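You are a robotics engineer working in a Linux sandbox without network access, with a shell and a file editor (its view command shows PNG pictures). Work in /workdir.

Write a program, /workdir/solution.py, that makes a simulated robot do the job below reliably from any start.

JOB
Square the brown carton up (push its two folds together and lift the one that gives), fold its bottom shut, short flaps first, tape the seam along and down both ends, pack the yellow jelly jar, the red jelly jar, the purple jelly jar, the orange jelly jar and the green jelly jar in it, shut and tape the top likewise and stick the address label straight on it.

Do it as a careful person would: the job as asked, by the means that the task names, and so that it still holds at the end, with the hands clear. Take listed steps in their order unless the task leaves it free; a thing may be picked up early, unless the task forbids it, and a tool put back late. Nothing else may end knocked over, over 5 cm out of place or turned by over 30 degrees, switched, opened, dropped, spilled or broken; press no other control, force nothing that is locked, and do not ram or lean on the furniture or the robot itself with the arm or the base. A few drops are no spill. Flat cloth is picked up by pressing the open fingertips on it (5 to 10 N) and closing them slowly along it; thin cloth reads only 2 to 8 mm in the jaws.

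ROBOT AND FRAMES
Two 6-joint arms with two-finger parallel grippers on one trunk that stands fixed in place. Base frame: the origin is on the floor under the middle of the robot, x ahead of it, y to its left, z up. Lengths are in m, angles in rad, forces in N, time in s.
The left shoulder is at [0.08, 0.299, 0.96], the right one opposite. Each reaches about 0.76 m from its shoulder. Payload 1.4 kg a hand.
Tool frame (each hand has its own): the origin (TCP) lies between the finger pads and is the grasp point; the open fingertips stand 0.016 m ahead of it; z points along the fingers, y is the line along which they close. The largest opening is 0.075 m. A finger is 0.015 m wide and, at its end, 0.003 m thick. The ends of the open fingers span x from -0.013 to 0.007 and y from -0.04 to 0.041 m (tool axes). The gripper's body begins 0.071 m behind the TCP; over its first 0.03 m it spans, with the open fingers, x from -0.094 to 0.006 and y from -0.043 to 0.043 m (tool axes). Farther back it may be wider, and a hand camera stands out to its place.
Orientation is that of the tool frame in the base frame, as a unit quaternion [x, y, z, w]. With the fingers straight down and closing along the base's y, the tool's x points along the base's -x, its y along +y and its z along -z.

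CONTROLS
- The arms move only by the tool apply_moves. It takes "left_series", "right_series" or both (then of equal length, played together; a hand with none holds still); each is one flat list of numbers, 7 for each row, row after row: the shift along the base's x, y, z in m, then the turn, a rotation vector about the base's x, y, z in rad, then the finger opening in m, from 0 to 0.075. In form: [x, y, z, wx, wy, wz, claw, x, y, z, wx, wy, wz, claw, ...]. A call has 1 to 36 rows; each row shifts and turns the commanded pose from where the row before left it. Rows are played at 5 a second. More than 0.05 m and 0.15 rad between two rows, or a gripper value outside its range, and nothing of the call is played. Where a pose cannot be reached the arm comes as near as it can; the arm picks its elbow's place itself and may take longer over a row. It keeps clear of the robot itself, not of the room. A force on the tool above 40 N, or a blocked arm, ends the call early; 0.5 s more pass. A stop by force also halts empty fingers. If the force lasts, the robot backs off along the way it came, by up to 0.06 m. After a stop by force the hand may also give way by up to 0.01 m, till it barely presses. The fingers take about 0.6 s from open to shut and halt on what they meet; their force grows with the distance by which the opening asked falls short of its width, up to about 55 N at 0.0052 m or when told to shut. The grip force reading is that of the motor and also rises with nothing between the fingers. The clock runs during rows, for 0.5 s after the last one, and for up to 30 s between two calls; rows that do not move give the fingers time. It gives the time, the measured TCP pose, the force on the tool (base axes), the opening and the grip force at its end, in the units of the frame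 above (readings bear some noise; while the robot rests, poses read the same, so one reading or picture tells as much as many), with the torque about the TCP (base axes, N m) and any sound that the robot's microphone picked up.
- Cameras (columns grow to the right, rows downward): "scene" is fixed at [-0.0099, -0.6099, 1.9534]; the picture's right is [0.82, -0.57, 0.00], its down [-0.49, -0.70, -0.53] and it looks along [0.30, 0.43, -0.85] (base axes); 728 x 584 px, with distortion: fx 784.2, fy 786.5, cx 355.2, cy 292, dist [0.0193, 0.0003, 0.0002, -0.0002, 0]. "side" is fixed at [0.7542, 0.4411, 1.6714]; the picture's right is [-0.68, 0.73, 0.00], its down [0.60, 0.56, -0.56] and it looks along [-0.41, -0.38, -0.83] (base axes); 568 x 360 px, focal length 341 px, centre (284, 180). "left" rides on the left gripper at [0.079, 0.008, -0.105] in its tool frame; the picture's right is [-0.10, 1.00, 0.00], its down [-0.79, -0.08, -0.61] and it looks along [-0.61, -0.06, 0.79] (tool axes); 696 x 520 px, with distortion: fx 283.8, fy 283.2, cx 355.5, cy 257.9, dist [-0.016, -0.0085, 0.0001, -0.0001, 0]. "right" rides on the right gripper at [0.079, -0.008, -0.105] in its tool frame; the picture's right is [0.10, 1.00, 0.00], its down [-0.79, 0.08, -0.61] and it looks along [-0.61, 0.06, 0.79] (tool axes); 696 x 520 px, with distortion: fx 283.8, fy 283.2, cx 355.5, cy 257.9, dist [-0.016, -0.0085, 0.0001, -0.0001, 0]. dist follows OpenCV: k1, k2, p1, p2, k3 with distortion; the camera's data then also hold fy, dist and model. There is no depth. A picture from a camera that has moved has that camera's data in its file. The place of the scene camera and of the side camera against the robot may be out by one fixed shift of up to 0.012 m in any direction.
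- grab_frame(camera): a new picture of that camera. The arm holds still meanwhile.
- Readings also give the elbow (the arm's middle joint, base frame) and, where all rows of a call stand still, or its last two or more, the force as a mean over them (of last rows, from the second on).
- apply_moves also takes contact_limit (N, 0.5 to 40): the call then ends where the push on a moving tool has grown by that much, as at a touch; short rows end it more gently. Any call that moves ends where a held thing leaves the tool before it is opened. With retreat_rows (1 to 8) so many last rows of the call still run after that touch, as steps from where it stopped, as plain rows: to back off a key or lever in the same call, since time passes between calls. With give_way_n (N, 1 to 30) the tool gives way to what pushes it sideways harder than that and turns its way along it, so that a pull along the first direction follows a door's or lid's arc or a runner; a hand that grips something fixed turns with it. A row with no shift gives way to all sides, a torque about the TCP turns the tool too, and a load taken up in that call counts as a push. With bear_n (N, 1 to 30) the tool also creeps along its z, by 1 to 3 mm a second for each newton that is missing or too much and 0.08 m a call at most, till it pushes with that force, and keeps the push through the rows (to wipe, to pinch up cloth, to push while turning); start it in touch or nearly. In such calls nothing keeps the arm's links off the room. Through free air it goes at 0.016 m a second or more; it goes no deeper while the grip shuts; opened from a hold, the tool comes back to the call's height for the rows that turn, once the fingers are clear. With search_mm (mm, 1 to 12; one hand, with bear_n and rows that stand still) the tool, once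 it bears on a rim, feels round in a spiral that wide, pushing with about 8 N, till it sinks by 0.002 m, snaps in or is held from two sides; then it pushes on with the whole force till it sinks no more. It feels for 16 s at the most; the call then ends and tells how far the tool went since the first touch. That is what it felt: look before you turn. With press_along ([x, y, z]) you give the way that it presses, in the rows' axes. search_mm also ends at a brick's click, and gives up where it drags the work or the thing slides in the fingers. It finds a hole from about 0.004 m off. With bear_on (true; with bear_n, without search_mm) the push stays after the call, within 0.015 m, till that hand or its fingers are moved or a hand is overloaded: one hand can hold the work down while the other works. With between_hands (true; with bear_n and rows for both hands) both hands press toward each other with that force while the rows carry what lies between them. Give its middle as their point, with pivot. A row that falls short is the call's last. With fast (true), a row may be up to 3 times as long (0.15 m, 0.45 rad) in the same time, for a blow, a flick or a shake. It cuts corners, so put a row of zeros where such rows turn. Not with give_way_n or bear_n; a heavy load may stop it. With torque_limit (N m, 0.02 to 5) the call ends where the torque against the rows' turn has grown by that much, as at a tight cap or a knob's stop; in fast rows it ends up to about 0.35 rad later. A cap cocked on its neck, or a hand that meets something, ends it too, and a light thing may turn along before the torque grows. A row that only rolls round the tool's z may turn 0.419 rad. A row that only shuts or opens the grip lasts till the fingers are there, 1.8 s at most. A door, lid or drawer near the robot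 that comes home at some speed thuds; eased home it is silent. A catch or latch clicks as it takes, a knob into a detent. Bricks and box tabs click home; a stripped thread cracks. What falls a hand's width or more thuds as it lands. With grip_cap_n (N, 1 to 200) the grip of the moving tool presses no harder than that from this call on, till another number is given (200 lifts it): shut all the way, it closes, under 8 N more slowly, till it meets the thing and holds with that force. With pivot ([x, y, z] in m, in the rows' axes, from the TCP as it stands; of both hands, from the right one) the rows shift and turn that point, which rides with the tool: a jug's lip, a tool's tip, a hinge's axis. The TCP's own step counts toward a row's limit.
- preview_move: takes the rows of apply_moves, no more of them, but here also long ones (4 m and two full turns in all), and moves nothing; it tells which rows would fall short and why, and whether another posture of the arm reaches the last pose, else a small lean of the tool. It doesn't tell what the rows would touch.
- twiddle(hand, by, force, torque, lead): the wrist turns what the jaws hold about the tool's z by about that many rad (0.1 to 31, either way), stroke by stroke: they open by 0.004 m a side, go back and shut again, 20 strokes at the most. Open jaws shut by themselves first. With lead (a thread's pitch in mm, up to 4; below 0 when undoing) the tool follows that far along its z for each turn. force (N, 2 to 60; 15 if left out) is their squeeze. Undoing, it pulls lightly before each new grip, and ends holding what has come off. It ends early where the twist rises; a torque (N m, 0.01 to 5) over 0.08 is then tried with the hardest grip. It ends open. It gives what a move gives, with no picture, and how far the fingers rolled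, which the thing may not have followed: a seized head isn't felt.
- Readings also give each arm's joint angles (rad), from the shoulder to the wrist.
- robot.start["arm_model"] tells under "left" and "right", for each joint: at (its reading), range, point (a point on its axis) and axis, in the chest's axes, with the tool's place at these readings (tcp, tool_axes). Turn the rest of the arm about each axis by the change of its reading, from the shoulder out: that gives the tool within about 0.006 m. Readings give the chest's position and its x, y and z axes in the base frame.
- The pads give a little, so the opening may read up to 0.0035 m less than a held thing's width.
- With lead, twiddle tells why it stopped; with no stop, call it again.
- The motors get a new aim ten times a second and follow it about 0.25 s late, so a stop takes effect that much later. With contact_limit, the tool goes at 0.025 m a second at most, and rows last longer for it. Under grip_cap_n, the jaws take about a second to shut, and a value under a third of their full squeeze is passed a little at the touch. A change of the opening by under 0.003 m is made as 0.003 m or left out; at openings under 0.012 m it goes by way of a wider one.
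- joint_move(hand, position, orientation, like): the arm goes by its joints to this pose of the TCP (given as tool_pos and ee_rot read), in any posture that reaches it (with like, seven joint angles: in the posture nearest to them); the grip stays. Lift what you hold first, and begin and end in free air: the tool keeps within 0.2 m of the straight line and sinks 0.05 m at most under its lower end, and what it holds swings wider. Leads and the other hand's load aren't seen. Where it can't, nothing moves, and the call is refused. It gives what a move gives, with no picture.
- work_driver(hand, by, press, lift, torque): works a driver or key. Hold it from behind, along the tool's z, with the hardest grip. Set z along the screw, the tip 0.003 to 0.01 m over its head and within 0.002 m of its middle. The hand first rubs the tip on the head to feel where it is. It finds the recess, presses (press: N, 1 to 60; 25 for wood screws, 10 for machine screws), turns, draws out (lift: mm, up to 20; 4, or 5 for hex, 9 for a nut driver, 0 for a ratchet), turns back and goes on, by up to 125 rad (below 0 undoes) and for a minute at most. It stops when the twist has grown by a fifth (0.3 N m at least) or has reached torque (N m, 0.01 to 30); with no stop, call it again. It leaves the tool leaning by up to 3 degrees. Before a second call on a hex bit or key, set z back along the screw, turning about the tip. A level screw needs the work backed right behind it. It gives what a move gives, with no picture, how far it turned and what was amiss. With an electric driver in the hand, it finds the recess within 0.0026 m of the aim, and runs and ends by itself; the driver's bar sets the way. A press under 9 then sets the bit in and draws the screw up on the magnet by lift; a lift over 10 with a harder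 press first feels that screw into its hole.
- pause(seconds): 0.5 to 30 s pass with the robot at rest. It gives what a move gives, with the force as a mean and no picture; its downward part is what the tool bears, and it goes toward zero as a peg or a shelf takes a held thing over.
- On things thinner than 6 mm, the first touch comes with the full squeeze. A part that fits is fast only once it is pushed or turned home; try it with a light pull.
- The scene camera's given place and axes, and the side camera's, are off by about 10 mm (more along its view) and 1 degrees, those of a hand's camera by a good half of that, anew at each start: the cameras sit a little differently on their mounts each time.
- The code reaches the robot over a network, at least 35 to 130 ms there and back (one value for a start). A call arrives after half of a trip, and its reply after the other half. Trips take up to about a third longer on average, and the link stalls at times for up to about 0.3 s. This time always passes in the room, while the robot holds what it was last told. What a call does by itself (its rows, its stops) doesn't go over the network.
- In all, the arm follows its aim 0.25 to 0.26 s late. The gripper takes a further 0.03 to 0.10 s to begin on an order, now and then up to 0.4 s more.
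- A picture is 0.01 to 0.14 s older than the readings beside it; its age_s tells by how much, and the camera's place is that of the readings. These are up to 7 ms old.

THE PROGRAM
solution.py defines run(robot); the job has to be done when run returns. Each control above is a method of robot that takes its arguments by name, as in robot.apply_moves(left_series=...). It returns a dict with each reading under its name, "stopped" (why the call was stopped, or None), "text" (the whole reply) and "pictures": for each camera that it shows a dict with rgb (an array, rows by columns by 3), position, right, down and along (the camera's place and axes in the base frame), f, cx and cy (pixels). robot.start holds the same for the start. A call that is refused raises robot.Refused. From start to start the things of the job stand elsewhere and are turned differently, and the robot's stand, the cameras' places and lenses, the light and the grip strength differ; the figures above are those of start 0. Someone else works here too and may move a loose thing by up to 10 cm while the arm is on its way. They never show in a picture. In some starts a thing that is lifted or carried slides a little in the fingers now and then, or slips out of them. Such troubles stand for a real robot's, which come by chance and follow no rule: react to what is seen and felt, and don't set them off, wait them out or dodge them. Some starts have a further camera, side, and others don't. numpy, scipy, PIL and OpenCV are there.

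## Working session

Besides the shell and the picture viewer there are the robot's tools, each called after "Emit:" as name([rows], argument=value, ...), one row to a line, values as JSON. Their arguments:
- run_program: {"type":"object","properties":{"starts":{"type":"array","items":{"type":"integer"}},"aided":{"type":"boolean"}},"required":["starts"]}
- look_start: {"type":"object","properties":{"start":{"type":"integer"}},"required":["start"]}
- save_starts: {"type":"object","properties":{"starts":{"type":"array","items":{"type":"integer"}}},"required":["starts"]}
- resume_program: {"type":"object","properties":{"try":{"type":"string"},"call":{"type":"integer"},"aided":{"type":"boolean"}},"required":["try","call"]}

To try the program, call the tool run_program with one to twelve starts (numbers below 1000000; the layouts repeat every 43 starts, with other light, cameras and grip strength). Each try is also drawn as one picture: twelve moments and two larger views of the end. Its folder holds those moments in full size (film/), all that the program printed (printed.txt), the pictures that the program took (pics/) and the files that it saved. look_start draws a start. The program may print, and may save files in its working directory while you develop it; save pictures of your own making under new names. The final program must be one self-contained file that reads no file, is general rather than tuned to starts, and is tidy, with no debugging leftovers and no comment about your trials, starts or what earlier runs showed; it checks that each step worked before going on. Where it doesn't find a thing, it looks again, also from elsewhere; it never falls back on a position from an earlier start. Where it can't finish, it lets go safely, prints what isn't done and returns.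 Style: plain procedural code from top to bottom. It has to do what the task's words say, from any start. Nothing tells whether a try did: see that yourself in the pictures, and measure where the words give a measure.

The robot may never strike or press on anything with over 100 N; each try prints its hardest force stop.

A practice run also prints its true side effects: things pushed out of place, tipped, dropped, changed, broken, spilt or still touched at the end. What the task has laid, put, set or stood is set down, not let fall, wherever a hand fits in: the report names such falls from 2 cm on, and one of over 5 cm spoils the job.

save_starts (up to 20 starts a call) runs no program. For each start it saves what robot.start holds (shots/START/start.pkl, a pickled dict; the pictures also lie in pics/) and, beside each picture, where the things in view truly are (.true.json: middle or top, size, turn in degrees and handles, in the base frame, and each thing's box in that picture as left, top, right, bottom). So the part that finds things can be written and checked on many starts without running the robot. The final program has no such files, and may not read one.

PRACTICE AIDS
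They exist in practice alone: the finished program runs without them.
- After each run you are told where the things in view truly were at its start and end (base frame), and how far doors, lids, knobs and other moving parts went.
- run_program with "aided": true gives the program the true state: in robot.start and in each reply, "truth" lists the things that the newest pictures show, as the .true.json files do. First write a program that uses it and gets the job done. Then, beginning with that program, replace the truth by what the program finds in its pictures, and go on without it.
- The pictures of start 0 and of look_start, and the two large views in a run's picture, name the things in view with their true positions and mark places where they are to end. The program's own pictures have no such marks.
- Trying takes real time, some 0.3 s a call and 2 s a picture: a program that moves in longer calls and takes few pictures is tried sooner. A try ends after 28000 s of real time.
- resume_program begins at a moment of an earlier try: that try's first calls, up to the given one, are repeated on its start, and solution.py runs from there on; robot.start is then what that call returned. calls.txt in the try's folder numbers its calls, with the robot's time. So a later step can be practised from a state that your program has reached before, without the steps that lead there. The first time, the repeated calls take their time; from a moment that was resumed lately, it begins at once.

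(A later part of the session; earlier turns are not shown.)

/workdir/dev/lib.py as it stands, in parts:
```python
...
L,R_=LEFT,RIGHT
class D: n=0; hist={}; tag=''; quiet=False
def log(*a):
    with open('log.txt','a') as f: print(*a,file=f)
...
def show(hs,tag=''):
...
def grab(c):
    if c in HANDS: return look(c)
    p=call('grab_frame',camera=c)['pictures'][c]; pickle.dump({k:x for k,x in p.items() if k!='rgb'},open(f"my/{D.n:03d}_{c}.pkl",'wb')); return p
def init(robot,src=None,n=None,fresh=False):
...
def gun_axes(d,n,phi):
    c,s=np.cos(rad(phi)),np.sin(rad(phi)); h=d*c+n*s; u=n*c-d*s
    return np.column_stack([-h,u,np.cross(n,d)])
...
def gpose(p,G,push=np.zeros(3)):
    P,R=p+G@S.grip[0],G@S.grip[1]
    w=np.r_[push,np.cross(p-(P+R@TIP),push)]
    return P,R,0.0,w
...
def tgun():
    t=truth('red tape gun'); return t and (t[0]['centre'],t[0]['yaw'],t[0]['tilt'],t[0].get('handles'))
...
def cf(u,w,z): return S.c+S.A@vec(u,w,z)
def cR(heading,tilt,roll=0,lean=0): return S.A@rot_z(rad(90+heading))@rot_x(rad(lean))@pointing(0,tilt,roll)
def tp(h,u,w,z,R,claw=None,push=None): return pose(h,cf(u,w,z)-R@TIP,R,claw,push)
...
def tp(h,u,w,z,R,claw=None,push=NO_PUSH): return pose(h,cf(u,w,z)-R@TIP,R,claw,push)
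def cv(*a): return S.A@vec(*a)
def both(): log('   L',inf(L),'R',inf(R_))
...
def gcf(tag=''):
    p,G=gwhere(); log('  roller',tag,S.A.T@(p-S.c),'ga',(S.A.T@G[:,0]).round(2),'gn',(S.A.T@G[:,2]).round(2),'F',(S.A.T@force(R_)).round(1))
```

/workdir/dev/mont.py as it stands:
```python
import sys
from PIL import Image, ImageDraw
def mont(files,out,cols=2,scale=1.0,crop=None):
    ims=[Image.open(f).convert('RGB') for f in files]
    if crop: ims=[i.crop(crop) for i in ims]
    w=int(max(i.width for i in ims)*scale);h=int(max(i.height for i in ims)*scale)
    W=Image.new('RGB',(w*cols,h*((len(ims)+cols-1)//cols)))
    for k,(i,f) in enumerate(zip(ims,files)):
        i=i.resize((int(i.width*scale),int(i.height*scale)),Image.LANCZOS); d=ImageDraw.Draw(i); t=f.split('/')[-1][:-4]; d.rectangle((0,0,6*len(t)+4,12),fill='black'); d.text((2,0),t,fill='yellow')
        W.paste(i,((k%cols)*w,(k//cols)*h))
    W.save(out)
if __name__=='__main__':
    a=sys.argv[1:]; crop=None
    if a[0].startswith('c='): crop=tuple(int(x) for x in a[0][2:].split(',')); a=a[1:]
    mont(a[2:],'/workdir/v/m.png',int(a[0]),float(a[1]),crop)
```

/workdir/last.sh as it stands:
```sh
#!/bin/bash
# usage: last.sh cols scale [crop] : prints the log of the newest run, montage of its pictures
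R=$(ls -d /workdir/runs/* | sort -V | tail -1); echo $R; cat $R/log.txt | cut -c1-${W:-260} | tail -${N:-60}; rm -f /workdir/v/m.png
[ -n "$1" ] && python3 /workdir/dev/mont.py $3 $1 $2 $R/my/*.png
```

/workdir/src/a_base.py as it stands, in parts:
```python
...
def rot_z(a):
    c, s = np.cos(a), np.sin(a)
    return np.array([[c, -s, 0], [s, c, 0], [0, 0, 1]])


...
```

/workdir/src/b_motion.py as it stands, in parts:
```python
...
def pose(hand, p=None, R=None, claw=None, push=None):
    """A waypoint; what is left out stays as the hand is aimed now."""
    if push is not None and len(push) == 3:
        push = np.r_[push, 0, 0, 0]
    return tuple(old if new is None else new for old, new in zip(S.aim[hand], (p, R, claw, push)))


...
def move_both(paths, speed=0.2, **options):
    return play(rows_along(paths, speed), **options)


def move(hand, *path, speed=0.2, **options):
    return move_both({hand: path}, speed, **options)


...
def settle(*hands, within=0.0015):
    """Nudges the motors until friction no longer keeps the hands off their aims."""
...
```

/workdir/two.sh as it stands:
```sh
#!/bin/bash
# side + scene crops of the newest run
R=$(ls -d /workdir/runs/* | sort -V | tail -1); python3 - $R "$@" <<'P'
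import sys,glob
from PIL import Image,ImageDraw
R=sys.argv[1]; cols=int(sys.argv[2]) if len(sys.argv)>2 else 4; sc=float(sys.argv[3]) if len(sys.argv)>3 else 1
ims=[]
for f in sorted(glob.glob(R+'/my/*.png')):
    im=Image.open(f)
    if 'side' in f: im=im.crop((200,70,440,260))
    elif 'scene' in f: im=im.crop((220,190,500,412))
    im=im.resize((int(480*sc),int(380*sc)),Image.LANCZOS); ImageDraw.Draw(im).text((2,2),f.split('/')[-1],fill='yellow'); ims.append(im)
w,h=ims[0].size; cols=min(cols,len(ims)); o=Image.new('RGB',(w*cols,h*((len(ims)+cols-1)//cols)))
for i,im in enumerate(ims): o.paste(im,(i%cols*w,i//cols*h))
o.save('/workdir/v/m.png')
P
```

View /workdir/v/m.png

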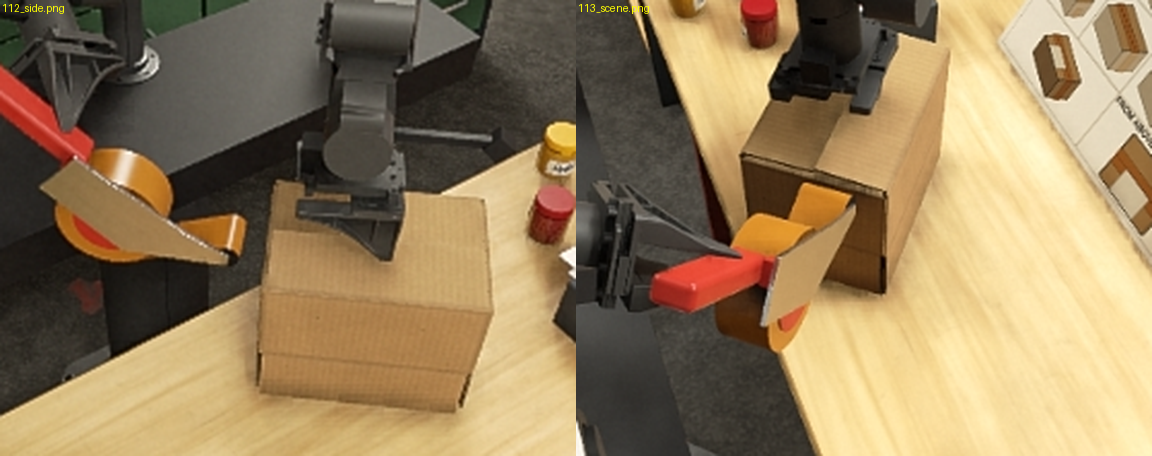

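```bash
cd /workdir; cat > solution.py <<'E'
import sys; sys.path.insert(0,'/workdir/dev')
from lib import *
@main
def run(robot):
    init(robot,'053',96)
    u=S.A[:,0]; hold=S.aim[L]; D.quiet=True; f=6; z0=-0.05; z1=-0.04
    for yaw in (3,6,9,12,-4):
        G=rot_z(rad(yaw))@gun_axes(EZ,u,40); log('test',yaw); heard=''
        move(R_,gpose(cf(0.135,0,z0),G),speed=0.06)
        move_both({R_:[gpose(cf(0.1245,0,z0),G,-f*u)]*2+[gpose(cf(0.1245,0,z1),G,-f*u)]*2,L:[pose(L,push=hold[3][:3]+0.6*f*u)]},speed=0.03); gcf(f); heard+=S.reply.get('heard',''); log(tgun())
        move_both({R_:[gpose(cf(0.1245,0,z1),G),gpose(cf(0.15,0,z1+0.005),G)],L:[pose(L,push=hold[3][:3])]},speed=0.04); heard+=S.reply.get('heard',''); show([R_])
        if heard: log(heard); break
    grab('side'); grab('scene')
E

```

```text
(no output)
```

Emit:
resume_program(try="runs/053_start17", call=96, aided=true)

```text
start 17: the program ran to its end; ended at 184 s after 17 calls; force stops 0; side effects: pc carton back bottom is still touched; pc carton front bottom is still touched; pc gun is still touched; picture: runs/057_start17/film.png
truly, at the start (base frame, m): brown carton middle [0.445, 0.085, 0.742], turned -90.0 degrees; jelly jar middle [0.331, 0.439, 0.772], turned 65.0 degrees; brown carton inside top [0.4, 0.085, 0.818], turned -90.0 degrees; jelly jar middle [0.409, 0.342, 0.772], turned -115.0 degrees; jelly jar middle [0.426, 0.441, 0.772], turned -154.0 degrees; jelly jar middle [0.51, -0.43, 0.772], turned -110.0 degrees; jelly jar middle [0.369, -0.496, 0.772], turned 27.0 degrees; address label middle [0.54, 0.305, 0.815], turned -90.0 degrees; red tape gun middle [0.489, -0.303, 0.769], turned 5.0 degrees; parcel twine middle [0.61, -0.49, 0.778],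 turned -90.0 degrees; brown carton right bottom flap middle [0.36, -0.1, 0.744], turned to -0.0 degrees (shut 90.0, open 0.0); gift tag box middle [0.57, 0.535, 0.755], turned -82.0 degrees; brown carton right wall middle [0.445, -0.1, 0.744], turned to 2.0 degrees (shut 90.0, open 0.0); brown carton back bottom flap middle [0.356, -0.065, 0.751], turned to 0.0 degrees (shut 90.0, open 0.0); brown carton back wall middle [0.445, -0.065, 0.751], turned to 178.0 degrees (shut 90.0, open 0.0); label feeder middle [0.566, 0.305, 0.777], turned -90.0 degrees
truly, at the end (base frame, m): brown carton middle [0.362, 0.083, 0.866], turned -130.0 degrees; jelly jar middle [0.331, 0.439, 0.772], turned 65.0 degrees; brown carton inside top [0.42, 0.033, 0.911], turned -130.0 degrees; jelly jar middle [0.409, 0.342, 0.772], turned -115.0 degrees; jelly jar middle [0.426, 0.441, 0.772], turned -154.0 degrees; jelly jar middle [0.51, -0.43, 0.772], turned -110.0 degrees; jelly jar middle [0.369, -0.496, 0.772], turned 27.0 degrees; address label middle [0.54, 0.305, 0.815], turned -90.0 degrees; brown carton back bottom flap middle [0.449, 0.007, 0.92], turned to 86.2 degrees (shut 90.0, open 0.0); brown carton front bottom flap middle [0.391, 0.058, 0.917], turned to 90.3 degrees (shut 90.0, open 0.0); brown carton left bottom flap middle [0.467, 0.089, 0.913], turned to 90.0 degrees (shut 90.0, open 0.0); brown carton right bottom flap middle [0.373, -0.024, 0.913], turned to 90.0 degrees (shut 90.0, open 0.0); red tape gun middle [0.25, -0.188, 0.967], turned 41.0 degrees; brown carton back wall middle [0.478, -0.017, 0.866], turned to 90.5 degrees (shut 90.0, open 0.0); brown carton left wall middle [0.492, 0.118, 0.866], turned to 89.5 degrees (shut 90.0, open 0.0); brown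 carton right wall middle [0.348, -0.053, 0.866], turned to 89.5 degrees (shut 90.0, open 0.0)
truly, parts that move: brown carton right bottom flap turns from 90 (shut) to 0 (open) degrees: -0 at the start, -0 to 90 on the way, 90 at the end; brown carton right wall turns from 90 (shut) to 0 (open) degrees: 2 at the start, 2 to 89.5 on the way, 89.5 at the end; brown carton back bottom flap turns from 90 (shut) to 0 (open) degrees: 0 at the start, 0 to 86.9 on the way, 86.2 at the end; brown carton back wall turns from 90 (shut) to 0 (open) degrees: 178 at the start, 90.5 to 178 on the way, 90.5 at the end; brown carton front bottom flap turns from 90 (shut) to 0 (open) degrees: 90.3 at the start, 90.3 to 90.3 on the way, 90.3 at the end; brown carton left bottom flap turns from 90 (shut) to 0 (open) degrees: 90 at the start, 90 to 90 on the way, 90 at the end; brown carton left wall turns from 90 (shut) to 0 (open) degrees: 89.5 at the start, 89.5 to 89.5 on the way, 89.5 at the end
```

```bash
cd /workdir; W=190 ./last.sh; ./two.sh 2 1.2
```

```text
/workdir/runs/057_start17
test 3
  roller 6 [ 0.129 -0.011 -0.052] ga [-0.62 -0.07 -0.78] gn [ 0.06 -1.    0.04] F [ 6.   0.4 -5.9]
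([0.274, -0.18, 0.954], 51.0, 92, [[0.244, -0.215, 1.037]])
#99 [162] R[0.255 -0.204 1.013] e[0 1 0] r1 F[2 -2 -5] o22 g56 C[0.361 0.083 0.866] y-130 t90 bb:87 bw:90 fb:90 lb:90 lw:90 rb:90 rw:90
test 6
  roller 6 [ 0.133 -0.008 -0.056] ga [-0.61 -0.09 -0.79] gn [ 0.11 -0.99  0.03] F [ 6.1 -2.8 -3.3]
([0.281, -0.184, 0.952], 53.0, 92, [[0.253, -0.22, 1.036]])
#102 [167] R[0.261 -0.208 1.012] e[0 2 -1] r1 F[1 2 -4] o22 g56 C[0.361 0.083 0.866] y-130 t90 bb:87 bw:90 fb:90 lb:90 lw:90 rb:90 rw:90
test 9
  roller 6 [ 0.135 -0.008 -0.058] ga [-0.59 -0.13 -0.8 ] gn [ 0.17 -0.98  0.03] F [ 6.5  0.  -5.1]
([0.286, -0.187, 0.95], 57.0, 93, [[0.261, -0.224, 1.034]])
#105 [173] R[0.268 -0.213 1.01 ] e[0 0 -3] r1 F[0 0 -5] o22 g56 C[0.361 0.083 0.866] y-130 t90 bb:86 bw:90 fb:90 lb:90 lw:90 rb:90 rw:90
test 12
  roller 6 [ 0.137 -0.007 -0.059] ga [-0.58 -0.16 -0.8 ] gn [ 0.22 -0.98  0.03] F [ 7.3  0.1 -5.7]
([0.293, -0.191, 0.949], 60.0, 93, [[0.269, -0.228, 1.034]])
#108 [178] R[0.275 -0.218 1.01 ] e[-1 -1 -3] r1 F[-1 0 -4] o22 g56 C[0.361 0.083 0.866] y-130 t90 bb:86 bw:90 fb:90 lb:90 lw:90 rb:90 rw:90
test -4
  roller 6 [ 0.123 -0.009 -0.045] ga [-0.64  0.02 -0.77] gn [-0.06 -1.    0.02] F [ 5.2  0.2 -5.2]
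([0.263, -0.171, 0.961], 41.0, 93, [[0.226, -0.202, 1.043]])
#111 [184] R[0.241 -0.191 1.017] e[2 3 4] r1 F[2 2 -3] o22 g56 C[0.362 0.083 0.866] y-130 t90 bb:86 bw:90 fb:90 lb:90 lw:90 rb:90 rw:90
```

```bash
cd /workdir; cat > solution.py <<'E'
import sys; sys.path.insert(0,'/workdir/dev')
from lib import *
@main
def run(robot):
    init(robot,'053',96)
    u=S.A[:,0]; f=6
    move(R_,gpose(cf(0.14,0,-0.05),gun_axes(EZ,u,40)),speed=0.06)
    move(L,tp(L,-0.01,-0.004,0.002,cR(0,-1,-90),0.04,cv(0,0,-18)),speed=0.02); both()
    hold=S.aim[L]; D.quiet=True
    for z0,z1 in ((-0.05,-0.05),(-0.05,-0.035),(-0.04,-0.01)):
        G=rot_z(rad(2))@gun_axes(EZ,u,40); log('test',z0,z1); heard=''
        move(R_,gpose(cf(0.135,0,z0),G),speed=0.06)
        move_both({R_:[gpose(cf(0.1245,0,z0),G,-f*u)]*2+[gpose(cf(0.1245,0,z1),G,-f*u)]*2,L:[pose(L,push=hold[3][:3]+0.6*f*u)]},speed=0.03); gcf(f); heard+=S.reply.get('heard',''); log(tgun())
        move_both({R_:[gpose(cf(0.1245,0,z1),G),gpose(cf(0.15,0,z1+0.005),G)],L:[pose(L,push=hold[3][:3])]},speed=0.04); heard+=S.reply.get('heard',''); show([R_])
        if heard: log(heard); break
    grab('side'); grab('scene')
E

```

```text
(no output)
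```

Emit:
resume_program(try="runs/053_start17", call=96, aided=true)

```text
start 17: the program ran to its end; ended at 176 s after 13 calls; force stops 0; side effects: pc carton back bottom is still touched; pc carton front bottom is still touched; pc gun is still touched; picture: runs/058_start17/film.png
truly, at the start (base frame, m): brown carton middle [0.445, 0.085, 0.742], turned -90.0 degrees; jelly jar middle [0.331, 0.439, 0.772], turned 65.0 degrees; brown carton inside top [0.4, 0.085, 0.818], turned -90.0 degrees; jelly jar middle [0.409, 0.342, 0.772], turned -115.0 degrees; jelly jar middle [0.426, 0.441, 0.772], turned -154.0 degrees; jelly jar middle [0.51, -0.43, 0.772], turned -110.0 degrees; jelly jar middle [0.369, -0.496, 0.772], turned 27.0 degrees; address label middle [0.54, 0.305, 0.815], turned -90.0 degrees; red tape gun middle [0.489, -0.303, 0.769], turned 5.0 degrees; parcel twine middle [0.61, -0.49, 0.778], turned -90.0 degrees; brown carton right bottom flap middle [0.36, -0.1, 0.744], turned to -0.0 degrees (shut 90.0, open 0.0); gift tag box middle [0.57, 0.535, 0.755], turned -82.0 degrees; brown carton right wall middle [0.445, -0.1, 0.744], turned to 2.0 degrees (shut 90.0, open 0.0); brown carton back bottom flap middle [0.356, -0.065, 0.751], turned to 0.0 degrees (shut 90.0, open 0.0); brown carton back wall middle [0.445, -0.065, 0.751], turned to 178.0 degrees (shut 90.0, open 0.0); label feeder middle [0.566, 0.305, 0.777], turned -90.0 degrees
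truly, at the end (base frame, m): brown carton middle [0.363, 0.081, 0.866], turned -130.0 degrees; jelly jar middle [0.331, 0.439, 0.772], turned 65.0 degrees; brown carton inside top [0.422, 0.032, 0.911], turned -130.0 degrees; jelly jar middle [0.409, 0.342, 0.772], turned -115.0 degrees; jelly jar middle [0.426, 0.441, 0.772], turned -154.0 degrees; jelly jar middle [0.51, -0.43, 0.772], turned -110.0 degrees; jelly jar middle [0.369, -0.496, 0.772], turned 27.0 degrees; address label middle [0.54, 0.305, 0.815], turned -90.0 degrees; brown carton front bottom flap middle [0.392, 0.057, 0.917], turned to 90.3 degrees (shut 90.0, open 0.0); brown carton back bottom flap middle [0.451, 0.006, 0.917], turned to 90.2 degrees (shut 90.0, open 0.0); brown carton left bottom flap middle [0.469, 0.088, 0.913], turned to 90.0 degrees (shut 90.0, open 0.0); brown carton right bottom flap middle [0.374, -0.025, 0.913], turned to 90.0 degrees (shut 90.0, open 0.0); red tape gun middle [0.259, -0.197, 0.995], turned 48.0 degrees; brown carton back wall middle [0.48, -0.019, 0.866], turned to 90.5 degrees (shut 90.0, open 0.0); brown carton left wall middle [0.494, 0.116, 0.866], turned to 89.5 degrees (shut 90.0, open 0.0); brown carton right wall middle [0.349, -0.054, 0.866], turned to 89.5 degrees (shut 90.0, open 0.0)
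truly, parts that move: brown carton right bottom flap turns from 90 (shut) to 0 (open) degrees: -0 at the start, -0 to 90 on the way, 90 at the end; brown carton right wall turns from 90 (shut) to 0 (open) degrees: 2 at the start, 2 to 89.5 on the way, 89.5 at the end; brown carton back bottom flap turns from 90 (shut) to 0 (open) degrees: 0 at the start, 0 to 90.3 on the way, 90.2 at the end; brown carton back wall turns from 90 (shut) to 0 (open) degrees: 178 at the start, 90.5 to 178 on the way, 90.5 at the end; brown carton front bottom flap turns from 90 (shut) to 0 (open) degrees: 90.3 at the start, 90.3 to 90.3 on the way, 90.3 at the end; brown carton left bottom flap turns from 90 (shut) to 0 (open) degrees: 90 at the start, 90 to 90 on the way, 90 at the end; brown carton left wall turns from 90 (shut) to 0 (open) degrees: 89.5 at the start, 89.5 to 89.5 on the way, 89.5 at the end
```

```bash
cd /workdir; W=190 ./last.sh; ./two.sh 2 1.2
```

```text
/workdir/runs/058_start17
#97 [158] R[0.255 -0.189 1. ] e[1 3 2] r1 F[-1 3 -4] o22 g56 C[0.359 0.084 0.866] y-130 t90 bb:87 bw:90 fb:90 lb:90 lw:90 rb:90 rw:90
#98 [159] L[0.431 0.051 0.927] e[-1 -4 -2] r1 F[-3 1 15] o40 g1 C[0.362 0.082 0.866] y-130 t90 bb:90 bw:90 fb:90 lb:90 lw:90 rb:90 rw:90
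   L [-0.006 -0.003 -0.   ] R [0.286 0.008 0.08 ]
test -0.05 -0.05
  roller 6 [ 0.128 -0.009 -0.058] ga [-0.63 -0.05 -0.78] gn [ 0.05 -1.    0.03] F [ 7.9 -0.4 -4.4]
([0.273, -0.18, 0.947], 49.0, 92, [[0.242, -0.215, 1.03]])
#101 [164] R[0.253 -0.202 1.005] e[0 2 2] r1 F[1 0 -4] o22 g56 C[0.363 0.081 0.866] y-130 t90 bb:90 bw:90 fb:90 lb:90 lw:90 rb:90 rw:90
test -0.05 -0.035
  roller 6 [ 0.128 -0.009 -0.046] ga [-0.62 -0.05 -0.78] gn [ 0.04 -1.    0.03] F [ 5.5  1.6 -5.1]
([0.274, -0.179, 0.96], 49.0, 92, [[0.242, -0.214, 1.043]])
#104 [169] R[0.253 -0.202 1.019] e[1 2 1] r1 F[2 0 -4] o22 g56 C[0.363 0.081 0.866] y-130 t90 bb:90 bw:90 fb:90 lb:90 lw:90 rb:90 rw:90
test -0.04 -0.01
  roller 6 [ 0.128 -0.01  -0.021] ga [-0.62 -0.06 -0.78] gn [ 0.05 -1.    0.03] F [ 5.6  0.7 -6.1]
([0.273, -0.179, 0.986], 49.0, 92, [[0.242, -0.213, 1.068]])
#107 [175] R[0.253 -0.202 1.045] e[1 2 2] r1 F[2 -1 -4] o22 g56 C[0.363 0.081 0.866] y-130 t90 bb:90 bw:90 fb:90 lb:90 lw:90 rb:90 rw:90
```

```bash
cd /workdir; cat > solution.py <<'E'
import sys; sys.path.insert(0,'/workdir/dev')
from lib import *
@main
def run(robot):
    init(robot,'058',106)
    u=S.A[:,0]; f=5; hold=S.aim[L]
    G=rot_z(rad(2))@gun_axes(EZ,u,35)
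    for a,z in ((0,-0.005),(0,0.003),(25,0.0035),(50,0.0035),(75,0.0035),(90,0.0035)):
        n=u*np.cos(rad(a))+EZ*np.sin(rad(a))
        move_both({R_:[gpose(cf(0.1135,0.006,z)+0.011*n,G,-f*n)],L:[pose(L,push=-17*EZ+0.6*f*u*np.cos(rad(a)))]},speed=0.03); gcf(a)
        if S.reply.get('heard'): grab('scene')
    for x in (0.10,0.085):
        move(R_,gpose(cf(x,0.006,0.0145),G,-f*EZ),speed=0.03); gcf()
    grab('scene')
    move(R_,gpose(cf(x,0.006,0.0145),G),gpose(cf(x,0.006,0.04),G),speed=0.03); gcf()
    grab('side'); grab('scene')
E

```

```text
(no output)
```

Emit:
resume_program(try="runs/058_start17", call=106, aided=true)

```text
start 17: the program ran to its end; ended at 185 s after 13 calls; force stops 0; side effects: pc carton back bottom is still touched; pc carton front bottom is still touched; pc gun is still touched; picture: runs/059_start17/film.png
truly, at the start (base frame, m): brown carton middle [0.445, 0.085, 0.742], turned -90.0 degrees; jelly jar middle [0.331, 0.439, 0.772], turned 65.0 degrees; brown carton inside top [0.4, 0.085, 0.818], turned -90.0 degrees; jelly jar middle [0.409, 0.342, 0.772], turned -115.0 degrees; jelly jar middle [0.426, 0.441, 0.772], turned -154.0 degrees; jelly jar middle [0.51, -0.43, 0.772], turned -110.0 degrees; jelly jar middle [0.369, -0.496, 0.772], turned 27.0 degrees; address label middle [0.54, 0.305, 0.815], turned -90.0 degrees; red tape gun middle [0.489, -0.303, 0.769], turned 5.0 degrees; parcel twine middle [0.61, -0.49, 0.778], turned -90.0 degrees; brown carton right bottom flap middle [0.36, -0.1, 0.744], turned to -0.0 degrees (shut 90.0, open 0.0); gift tag box middle [0.57, 0.535, 0.755], turned -82.0 degrees; brown carton right wall middle [0.445, -0.1, 0.744], turned to 2.0 degrees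 (shut 90.0, open 0.0); brown carton back bottom flap middle [0.356, -0.065, 0.751], turned to 0.0 degrees (shut 90.0, open 0.0); brown carton back wall middle [0.445, -0.065, 0.751], turned to 178.0 degrees (shut 90.0, open 0.0); label feeder middle [0.566, 0.305, 0.777], turned -90.0 degrees
truly, at the end (base frame, m): brown carton middle [0.363, 0.081, 0.866], turned -130.0 degrees; jelly jar middle [0.331, 0.439, 0.772], turned 65.0 degrees; brown carton inside top [0.422, 0.032, 0.911], turned -130.0 degrees; jelly jar middle [0.409, 0.342, 0.772], turned -115.0 degrees; jelly jar middle [0.426, 0.441, 0.772], turned -154.0 degrees; jelly jar middle [0.51, -0.43, 0.772], turned -110.0 degrees; jelly jar middle [0.369, -0.496, 0.772], turned 27.0 degrees; address label middle [0.54, 0.305, 0.815], turned -90.0 degrees; brown carton front bottom flap middle [0.392, 0.057, 0.917], turned to 90.3 degrees (shut 90.0, open 0.0); brown carton back bottom flap middle [0.451, 0.006, 0.917], turned to 90.3 degrees (shut 90.0, open 0.0); brown carton left bottom flap middle [0.469, 0.088, 0.913], turned to 90.0 degrees (shut 90.0, open 0.0); brown carton right bottom flap middle [0.374, -0.025, 0.913], turned to 90.0 degrees (shut 90.0, open 0.0); red tape gun middle [0.302, -0.146, 1.044], turned 49.0 degrees; brown carton back wall middle [0.48, -0.019, 0.866], turned to 90.5 degrees (shut 90.0, open 0.0); brown carton right wall middle [0.349, -0.054, 0.866], turned to 89.5 degrees (shut 90.0, open 0.0); brown carton back top flap middle [0.479, -0.018, 0.778], turned to 0.9 degrees (shut 90.0, open 0.0)
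truly, parts that move: brown carton right bottom flap turns from 90 (shut) to 0 (open) degrees: -0 at the start, -0 to 90 on the way, 90 at the end; brown carton right wall turns from 90 (shut) to 0 (open) degrees: 2 at the start, 2 to 89.5 on the way, 89.5 at the end; brown carton back bottom flap turns from 90 (shut) to 0 (open) degrees: 0 at the start, 0 to 90.3 on the way, 90.3 at the end; brown carton back wall turns from 90 (shut) to 0 (open) degrees: 178 at the start, 90.5 to 178 on the way, 90.5 at the end; brown carton front bottom flap turns from 90 (shut) to 0 (open) degrees: 90.3 at the start, 90.3 to 90.3 on the way, 90.3 at the end; brown carton left bottom flap turns from 90 (shut) to 0 (open) degrees: 90 at the start, 90 to 90 on the way, 90 at the end; brown carton left wall turns from 90 (shut) to 0 (open) degrees: 89.5 at the start, 89.5 to 89.5 on the way, 89.5 at the end; brown carton back top flap turns from 90 (shut) to 0 (open) degrees: 0.9 at the start, 0.9 to 0.9 on the way, 0.9 at the end
```

```bash
cd /workdir; W=190 ./last.sh; ./two.sh 3 1.1
```

```text
/workdir/runs/059_start17
#107 [174] R[0.275 -0.174 1.049] e[-4 2 -7] r3 F[-4 -5 -7] o22 g56 L[0.432 0.051 0.928] e[-1 -4 -1] r1 F[1 1 17] o40 g1 C[0.363 0.081 0.866] y-130 t90 bb:90 bw:90 fb:90 lb:90 lw:90 rb:90 rw:
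  roller 0 [ 0.128 -0.007 -0.014] ga [-0.56 -0.06 -0.83] gn [ 0.05 -1.    0.04] F [ 6.7 -0.5 -7. ]
#108 [176] R[0.282 -0.16 1.071] e[3 16 7] r8 F[1 -1 -4] o22 g56 L[0.432 0.051 0.928] e[-1 -4 -1] r1 F[2 1 17] o40 g1 C[0.363 0.081 0.866] y-130 t90 bb:90 bw:90 fb:90 lb:90 lw:90 rb:90 rw:90
  roller 0 [ 0.092 -0.009  0.03 ] ga [-0.67 -0.07 -0.74] gn [ 0.03 -1.    0.06] F [ 0.2  1.  -4.2]
#109 [176] R[0.281 -0.161 1.067] e[1 14 -2] r6 F[1 0 -3] o22 g56 L[0.432 0.05 0.928] e[0 -5 -1] r1 F[0 2 17] o40 g1 C[0.363 0.081 0.866] y-130 t90 bb:90 bw:90 fb:90 lb:90 lw:90 rb:90 rw:90
  roller 25 [ 0.1   -0.011  0.018] ga [-0.64 -0.07 -0.77] gn [ 0.04 -1.    0.05] F [-0.9  0.4 -3.1]
#110 [177] R[0.28 -0.163 1.067] e[-2 10 -6] r4 F[0 -1 -3] o22 g56 L[0.432 0.05 0.928] e[-1 -5 -2] r1 F[0 1 16] o40 g0 heard:rip C[0.363 0.081 0.866] y-130 t90 bb:90 bw:90 fb:90 lb:90 lw:90 r
  roller 50 [ 0.109 -0.011  0.011] ga [-0.6  -0.07 -0.8 ] gn [ 0.05 -1.    0.05] F [ 0.8  0.4 -2.9]
#112 [179] R[0.282 -0.164 1.072] e[-2 5 -4] r2 F[-2 1 0] o22 g55 L[0.432 0.05 0.928] e[-1 -5 -2] r1 F[-1 1 16] o40 g0 C[0.363 0.081 0.866] y-130 t90 bb:90 bw:90 fb:90 lb:90 lw:90 rb:90 rw:90
  roller 75 [ 0.113 -0.005  0.011] ga [-0.57 -0.05 -0.82] gn [ 0.05 -1.    0.03] F [-0.  -1.9  0.5]
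#113 [179] R[0.28 -0.169 1.064] e[-6 -2 -11] r7 F[0 0 -2] o22 g56 L[0.432 0.05 0.927] e[-1 -5 -2] r1 F[-5 1 15] o40 g0 C[0.363 0.081 0.866] y-130 t90 bb:90 bw:90 fb:90 lb:90 lw:90 rb:90 rw:9
  roller 90 [ 0.135 -0.004 -0.012] ga [-0.48 -0.05 -0.88] gn [ 0.07 -1.    0.02] F [-0.3  0.1 -2.4]
#114 [181] R[0.284 -0.16 1.051] e[-9 -4 -25] r10 F[0 -1 -3] o22 g56 heard:snap C[0.363 0.081 0.866] y-130 t90 bb:90 bw:90 fb:90 lb:90 lw:90 rb:90 rw:90
  roller  [ 0.135 -0.011 -0.031] ga [-0.43 -0.08 -0.9 ] gn [ 0.08 -1.    0.04] F [ 0.2  0.8 -2.8]
#115 [182] R[0.292 -0.151 1.049] e[-11 -7 -27] r11 F[-1 -4 -6] o22 g56 C[0.363 0.081 0.866] y-130 t90 bb:90 bw:90 fb:90 lb:90 lw:90 rb:90 rw:90
  roller  [ 0.128 -0.01  -0.037] ga [-0.41 -0.07 -0.91] gn [ 0.08 -1.    0.04] F [ 3.4  1.7 -6.1]
#117 [184] R[0.3 -0.144 1.097] e[-2 0 -4] r2 F[1 -3 -7] o22 g56 heard:rip C[0.363 0.081 0.866] y-130 t90 bb:90 bw:90 fb:90 lb:90 lw:90 rb:90 rw:90
  roller  [ 0.092 -0.     0.03 ] ga [-0.54 -0.04 -0.84] gn [ 0.05 -1.    0.02] F [ 2.   2.3 -7.3]
```

View /workdir/v/m.png

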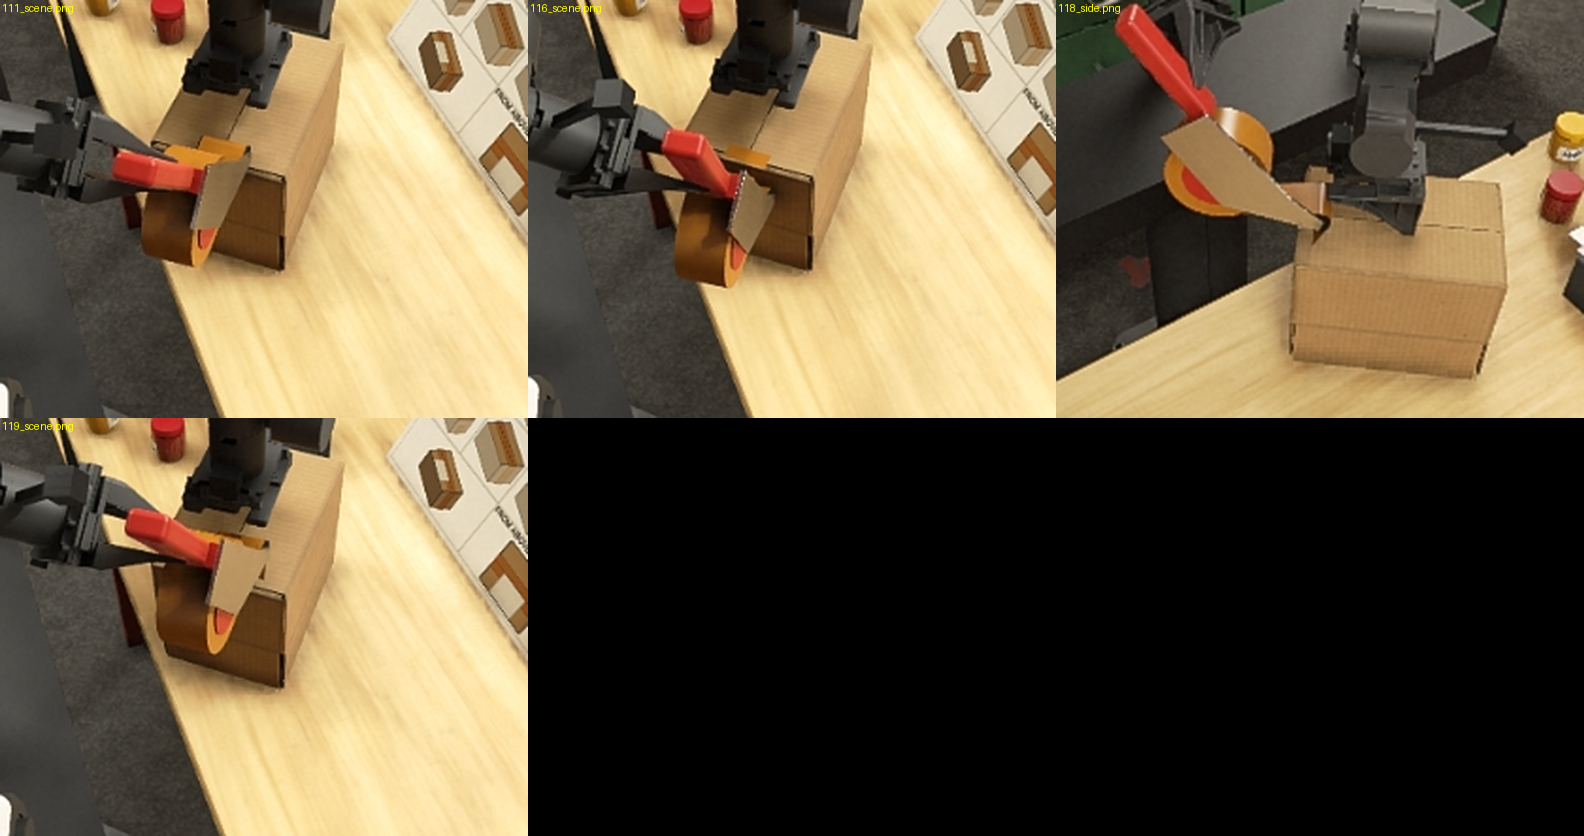

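```bash
cd /workdir; cat > solution.py <<'E'
import sys; sys.path.insert(0,'/workdir/dev')
from lib import *
@main
def run(robot):
    init(robot,'058',107)
    u=S.A[:,0]
    move(L,tp(L,-0.01,-0.004,0.002,cR(0,-1,-90),0.04,cv(0,0,-17)),speed=0.02)
    G=gun_axes(-u,EZ,120)
    move(R_,gpose(cf(0.14,0,0.04),G),gpose(cf(0.07,0,0.035),G),speed=0.06); settle(R_); gcf()
    move(R_,gpose(cf(0.07,0,0.0145),G,-2*EZ),speed=0.02); gcf()
    move(R_,pose(R_),pose(R_),pose(R_)); gcf()
    move(R_,gpose(cf(0.075,0,0.045),G),speed=0.03); gcf()
    grab('side'); grab('scene')
E

```

```text
(no output)
```

Emit:
resume_program(try="runs/058_start17", call=107, aided=true)

```text
start 17: the program ran to its end; ended at 186 s after 8 calls; force stops 0; side effects: pc carton back bottom is still touched; pc carton front bottom is still touched; pc gun is still touched; picture: runs/060_start17/film.png
truly, at the start (base frame, m): brown carton middle [0.445, 0.085, 0.742], turned -90.0 degrees; jelly jar middle [0.331, 0.439, 0.772], turned 65.0 degrees; brown carton inside top [0.4, 0.085, 0.818], turned -90.0 degrees; jelly jar middle [0.409, 0.342, 0.772], turned -115.0 degrees; jelly jar middle [0.426, 0.441, 0.772], turned -154.0 degrees; jelly jar middle [0.51, -0.43, 0.772], turned -110.0 degrees; jelly jar middle [0.369, -0.496, 0.772], turned 27.0 degrees; address label middle [0.54, 0.305, 0.815], turned -90.0 degrees; red tape gun middle [0.489, -0.303, 0.769], turned 5.0 degrees; parcel twine middle [0.61, -0.49, 0.778], turned -90.0 degrees; brown carton right bottom flap middle [0.36, -0.1, 0.744], turned to -0.0 degrees (shut 90.0, open 0.0); gift tag box middle [0.57, 0.535, 0.755], turned -82.0 degrees; brown carton right wall middle [0.445, -0.1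, 0.744], turned to 2.0 degrees (shut 90.0, open 0.0); brown carton back bottom flap middle [0.356, -0.065, 0.751], turned to 0.0 degrees (shut 90.0, open 0.0); brown carton back wall middle [0.445, -0.065, 0.751], turned to 178.0 degrees (shut 90.0, open 0.0); label feeder middle [0.566, 0.305, 0.777], turned -90.0 degrees
truly, at the end (base frame, m): brown carton middle [0.363, 0.081, 0.866], turned -130.0 degrees; jelly jar middle [0.331, 0.439, 0.772], turned 65.0 degrees; brown carton inside top [0.422, 0.032, 0.911], turned -130.0 degrees; jelly jar middle [0.409, 0.342, 0.772], turned -115.0 degrees; jelly jar middle [0.426, 0.441, 0.772], turned -154.0 degrees; jelly jar middle [0.51, -0.43, 0.772], turned -110.0 degrees; jelly jar middle [0.369, -0.496, 0.772], turned 27.0 degrees; address label middle [0.54, 0.305, 0.815], turned -90.0 degrees; brown carton front bottom flap middle [0.392, 0.056, 0.917], turned to 90.3 degrees (shut 90.0, open 0.0); brown carton back bottom flap middle [0.451, 0.006, 0.917], turned to 90.3 degrees (shut 90.0, open 0.0); brown carton left bottom flap middle [0.469, 0.088, 0.913], turned to 90.0 degrees (shut 90.0, open 0.0); brown carton right bottom flap middle [0.374, -0.025, 0.913], turned to 90.0 degrees (shut 90.0, open 0.0); red tape gun middle [0.308, -0.122, 1.059], turned 46.0 degrees; brown carton back wall middle [0.48, -0.019, 0.866], turned to 90.5 degrees (shut 90.0, open 0.0); brown carton right wall middle [0.349, -0.054, 0.866], turned to 89.5 degrees (shut 90.0, open 0.0); brown carton back top flap middle [0.479, -0.019, 0.778], turned to 1.0 degrees (shut 90.0, open 0.0)
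truly, parts that move: brown carton right bottom flap turns from 90 (shut) to 0 (open) degrees: -0 at the start, -0 to 90 on the way, 90 at the end; brown carton right wall turns from 90 (shut) to 0 (open) degrees: 2 at the start, 2 to 89.5 on the way, 89.5 at the end; brown carton back bottom flap turns from 90 (shut) to 0 (open) degrees: 0 at the start, 0 to 90.3 on the way, 90.3 at the end; brown carton back wall turns from 90 (shut) to 0 (open) degrees: 178 at the start, 90.5 to 178 on the way, 90.5 at the end; brown carton front bottom flap turns from 90 (shut) to 0 (open) degrees: 90.3 at the start, 90.3 to 90.3 on the way, 90.3 at the end; brown carton left bottom flap turns from 90 (shut) to 0 (open) degrees: 90 at the start, 90 to 90 on the way, 90 at the end; brown carton left wall turns from 90 (shut) to 0 (open) degrees: 89.5 at the start, 89.5 to 89.5 on the way, 89.5 at the end; brown carton back top flap turns from 90 (shut) to 0 (open) degrees: 1 at the start, 1 to 1 on the way, 1 at the end
```

```bash
cd /workdir; W=110 ./last.sh; ./two.sh 3 1.3
```

```text
/workdir/runs/060_start17
#108 [176] L[0.432 0.051 0.928] e[0 -4 -2] r1 F[-3 2 15] o40 g1 C[0.363 0.081 0.866] y-130 t90 bb:90 bw:90 fb:
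#109 [180] R[0.308 -0.115 1.109] e[-2 0 1] r0 F[-1 -4 -6] o22 g56 C[0.363 0.081 0.866] y-130 t90 bb:90 bw:90 f
#110 [181] settle R[0.31 -0.115 1.108] e[-1 0 0] r0 F[0 -1 -4] o22 g55 C[0.363 0.081 0.866] y-130 t90 bb:90 bw
  roller  [0.072 0.001 0.034] ga [-0.49  0.   -0.87] gn [-0. -1. -0.] F [ 0.7  0.6 -4.5]
#111 [182] R[0.309 -0.112 1.086] e[-1 2 -1] r1 F[1 -1 -3] o22 g56 C[0.363 0.081 0.866] y-130 t90 bb:90 bw:90 f
  roller  [ 0.071 -0.005  0.011] ga [-0.49 -0.02 -0.87] gn [ 0.   -1.    0.02] F [ 0.3  1.2 -2.9]
#112 [184] R[0.309 -0.112 1.086] e[-1 3 -1] r1 F[0 0 -2] o22 g56 C[0.363 0.081 0.866] y-130 t90 bb:90 bw:90 fb
  roller  [ 0.07  -0.005  0.011] ga [-0.49 -0.02 -0.87] gn [ 0.   -1.    0.02] F [ 0.1 -0.  -1.8]
#113 [186] R[0.309 -0.117 1.114] e[1 1 -4] r1 F[1 1 -3] o22 g56 C[0.363 0.081 0.866] y-130 t90 bb:90 bw:90 fb:
  roller  [ 0.074 -0.002  0.04 ] ga [-0.49 -0.01 -0.87] gn [-0.   -1.    0.02] F [-1.3 -0.2 -3.4]
```

View /workdir/v/m.png

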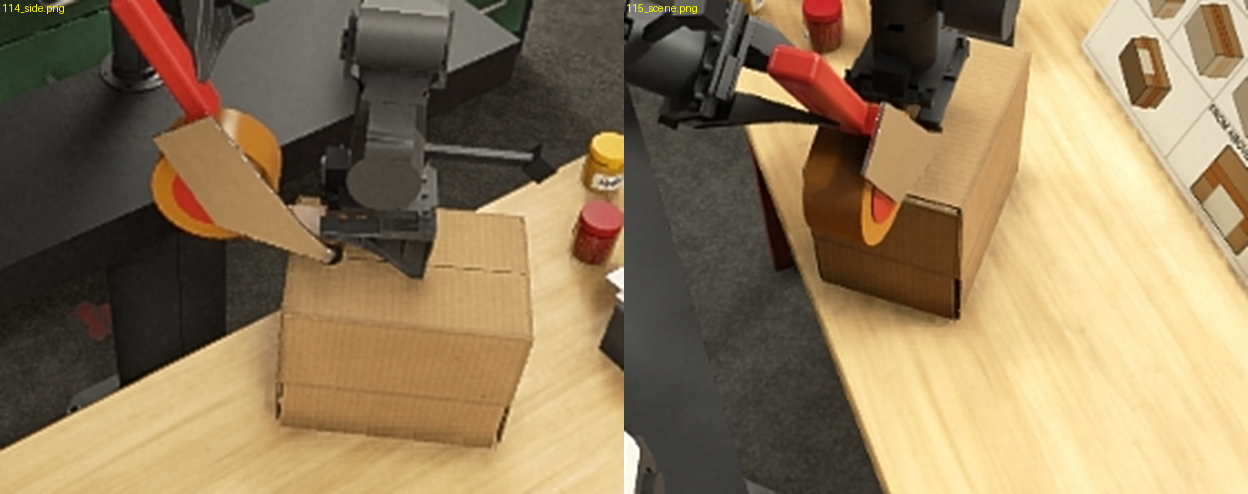

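```bash
cd /workdir; cat > solution.py <<'E'
import sys; sys.path.insert(0,'/workdir/dev')
from lib import *
@main
def run(robot):
    init(robot,'058',107)
    u=S.A[:,0]; f=6; z=-0.045
    G=lambda yaw: rot_z(rad(yaw))@gun_axes(EZ,u,40)
    move(R_,gpose(cf(0.135,0,z),G(-9)),speed=0.06)
    for yaw in (-9,-6,-4,-2,0,2,4,6):
        move_both({R_:[gpose(cf(0.1245,0,z),G(yaw),-f*u)]*2,L:[pose(L,push=-17*EZ+0.6*f*u)]},speed=0.02); gcf(yaw); log(tgun())
    move_both({R_:[gpose(cf(0.1245,0,z),G(0)),gpose(cf(0.15,0,z+0.02),G(0))],L:[pose(L,push=-17*EZ)]},speed=0.04)
    grab('side'); grab('scene')
E

```

```text
(no output)
```

Emit:
resume_program(try="runs/058_start17", call=107, aided=true)

```text
start 17: the program ran to its end; ended at 190 s after 12 calls; force stops 0; side effects: pc carton back bottom is still touched; pc carton front bottom is still touched; pc gun is still touched; picture: runs/061_start17/film.png
truly, at the start (base frame, m): brown carton middle [0.445, 0.085, 0.742], turned -90.0 degrees; jelly jar middle [0.331, 0.439, 0.772], turned 65.0 degrees; brown carton inside top [0.4, 0.085, 0.818], turned -90.0 degrees; jelly jar middle [0.409, 0.342, 0.772], turned -115.0 degrees; jelly jar middle [0.426, 0.441, 0.772], turned -154.0 degrees; jelly jar middle [0.51, -0.43, 0.772], turned -110.0 degrees; jelly jar middle [0.369, -0.496, 0.772], turned 27.0 degrees; address label middle [0.54, 0.305, 0.815], turned -90.0 degrees; red tape gun middle [0.489, -0.303, 0.769], turned 5.0 degrees; parcel twine middle [0.61, -0.49, 0.778], turned -90.0 degrees; brown carton right bottom flap middle [0.36, -0.1, 0.744], turned to -0.0 degrees (shut 90.0, open 0.0); gift tag box middle [0.57, 0.535, 0.755], turned -82.0 degrees; brown carton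 right wall middle [0.445, -0.1, 0.744], turned to 2.0 degrees (shut 90.0, open 0.0); brown carton back bottom flap middle [0.356, -0.065, 0.751], turned to 0.0 degrees (shut 90.0, open 0.0); brown carton back wall middle [0.445, -0.065, 0.751], turned to 178.0 degrees (shut 90.0, open 0.0); label feeder middle [0.566, 0.305, 0.777], turned -90.0 degrees
truly, at the end (base frame, m): brown carton middle [0.363, 0.081, 0.866], turned -130.0 degrees; jelly jar middle [0.331, 0.439, 0.772], turned 65.0 degrees; brown carton inside top [0.422, 0.032, 0.911], turned -130.0 degrees; jelly jar middle [0.409, 0.342, 0.772], turned -115.0 degrees; jelly jar middle [0.426, 0.441, 0.772], turned -154.0 degrees; jelly jar middle [0.51, -0.43, 0.772], turned -110.0 degrees; jelly jar middle [0.369, -0.496, 0.772], turned 27.0 degrees; address label middle [0.54, 0.305, 0.815], turned -90.0 degrees; brown carton front bottom flap middle [0.392, 0.057, 0.917], turned to 90.3 degrees (shut 90.0, open 0.0); brown carton back bottom flap middle [0.451, 0.006, 0.917], turned to 90.3 degrees (shut 90.0, open 0.0); brown carton left bottom flap middle [0.469, 0.088, 0.913], turned to 90.0 degrees (shut 90.0, open 0.0); brown carton right bottom flap middle [0.374, -0.025, 0.913], turned to 90.0 degrees (shut 90.0, open 0.0); red tape gun middle [0.256, -0.196, 0.975], turned 45.0 degrees; brown carton back wall middle [0.48, -0.019, 0.866], turned to 90.5 degrees (shut 90.0, open 0.0); brown carton left wall middle [0.494, 0.117, 0.866], turned to 89.5 degrees (shut 90.0, open 0.0); brown carton right wall middle [0.349, -0.054, 0.866], turned to 89.5 degrees (shut 90.0, open 0.0)
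truly, parts that move: brown carton right bottom flap turns from 90 (shut) to 0 (open) degrees: -0 at the start, -0 to 90 on the way, 90 at the end; brown carton right wall turns from 90 (shut) to 0 (open) degrees: 2 at the start, 2 to 89.5 on the way, 89.5 at the end; brown carton back bottom flap turns from 90 (shut) to 0 (open) degrees: 0 at the start, 0 to 90.3 on the way, 90.3 at the end; brown carton back wall turns from 90 (shut) to 0 (open) degrees: 178 at the start, 90.5 to 178 on the way, 90.5 at the end; brown carton front bottom flap turns from 90 (shut) to 0 (open) degrees: 90.3 at the start, 90.3 to 90.3 on the way, 90.3 at the end; brown carton left bottom flap turns from 90 (shut) to 0 (open) degrees: 90 at the start, 90 to 90 on the way, 90 at the end; brown carton left wall turns from 90 (shut) to 0 (open) degrees: 89.5 at the start, 89.5 to 89.5 on the way, 89.5 at the end
```

```bash
cd /workdir; W=300 ./last.sh | sed 's/ L\[.*g[0-9] / /; s/ t90 bb.*//'; ./two.sh 3 1.3
```

```text
/workdir/runs/061_start17
#108 [177] R[0.239 -0.173 1.007] e[1 -1 4] r1 F[0 -2 -6] o22 g56 C[0.363 0.081 0.866] y-130
#109 [178] R[0.242 -0.159 1. ] e[-3 4 -3] r1 F[-4 -5 -5] o22 g56 C[0.363 0.081 0.866] y-130
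  roller -9 [ 0.122 -0.009 -0.048] ga [-0.64  0.08 -0.76] gn [-0.14 -0.99  0.02] F [ 6.4 -0.7 -5.2]
([0.255, -0.164, 0.959], 35.0, 94, [[0.213, -0.191, 1.041]])
#110 [180] R[0.247 -0.164 0.999] e[-3 6 -4] r3 F[-6 -3 -2] o22 g56 C[0.363 0.081 0.866] y-130
  roller -6 [ 0.121 -0.012 -0.049] ga [-0.64  0.04 -0.76] gn [-0.11 -0.99  0.04] F [ 5.9 -3.2 -2.4]
([0.258, -0.168, 0.957], 38.0, 92, [[0.219, -0.198, 1.038]])
#111 [181] R[0.25 -0.167 0.998] e[-4 6 -5] r3 F[-5 -2 -4] o22 g56 C[0.363 0.081 0.866] y-130
  roller -4 [ 0.12  -0.015 -0.049] ga [-0.65  0.   -0.76] gn [-0.07 -1.    0.06] F [ 4.9 -2.9 -4.3]
([0.26, -0.17, 0.955], 42.0, 91, [[0.223, -0.202, 1.036]])
#112 [182] R[0.254 -0.17 0.997] e[-4 6 -6] r3 F[-5 -3 -3] o22 g56 C[0.363 0.081 0.866] y-130
  roller -2 [ 0.122 -0.016 -0.052] ga [-0.64 -0.03 -0.77] gn [-0.02 -1.    0.06] F [ 5.1 -2.4 -3.2]
([0.263, -0.171, 0.953], 45.0, 91, [[0.229, -0.205, 1.035]])
#113 [184] R[0.259 -0.174 0.998] e[-4 5 -5] r3 F[-4 -3 -3] o22 g56 C[0.363 0.081 0.866] y-130
  roller 0 [ 0.124 -0.015 -0.052] ga [-0.63 -0.05 -0.77] gn [ 0.01 -1.    0.05] F [ 4.4 -1.4 -3.4]
([0.268, -0.173, 0.953], 48.0, 91, [[0.235, -0.208, 1.036]])
#114 [185] R[0.263 -0.18 0.998] e[-4 3 -6] r3 F[-4 -4 -6] o22 g56 C[0.363 0.081 0.866] y-130
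  roller 2 [ 0.127 -0.013 -0.053] ga [-0.63 -0.06 -0.78] gn [ 0.05 -1.    0.05] F [ 5.  -0.9 -5.7]
([0.272, -0.177, 0.952], 50.0, 91, [[0.241, -0.212, 1.034]])
#115 [186] R[0.268 -0.185 0.998] e[-3 1 -5] r3 F[-5 -4 -4] o22 g56 C[0.363 0.081 0.866] y-130
  roller 4 [ 0.13  -0.01  -0.054] ga [-0.62 -0.08 -0.78] gn [ 0.08 -1.    0.04] F [ 6.4 -1.9 -3.6]
([0.277, -0.18, 0.952], 52.0, 92, [[0.247, -0.216, 1.035]])
#116 [187] R[0.272 -0.188 0.998] e[-4 1 -5] r3 F[-6 -5 -3] o22 g56 C[0.363 0.081 0.866] y-130
  roller 6 [ 0.132 -0.009 -0.056] ga [-0.61 -0.09 -0.79] gn [ 0.12 -0.99  0.02] F [ 7.1 -1.8 -2.9]
([0.281, -0.183, 0.952], 53.0, 93, [[0.252, -0.219, 1.035]])
#117 [190] R[0.249 -0.199 1.024] e[1 2 1] r0 F[1 2 -4] o22 g56 C[0.363 0.081 0.866] y-130
```

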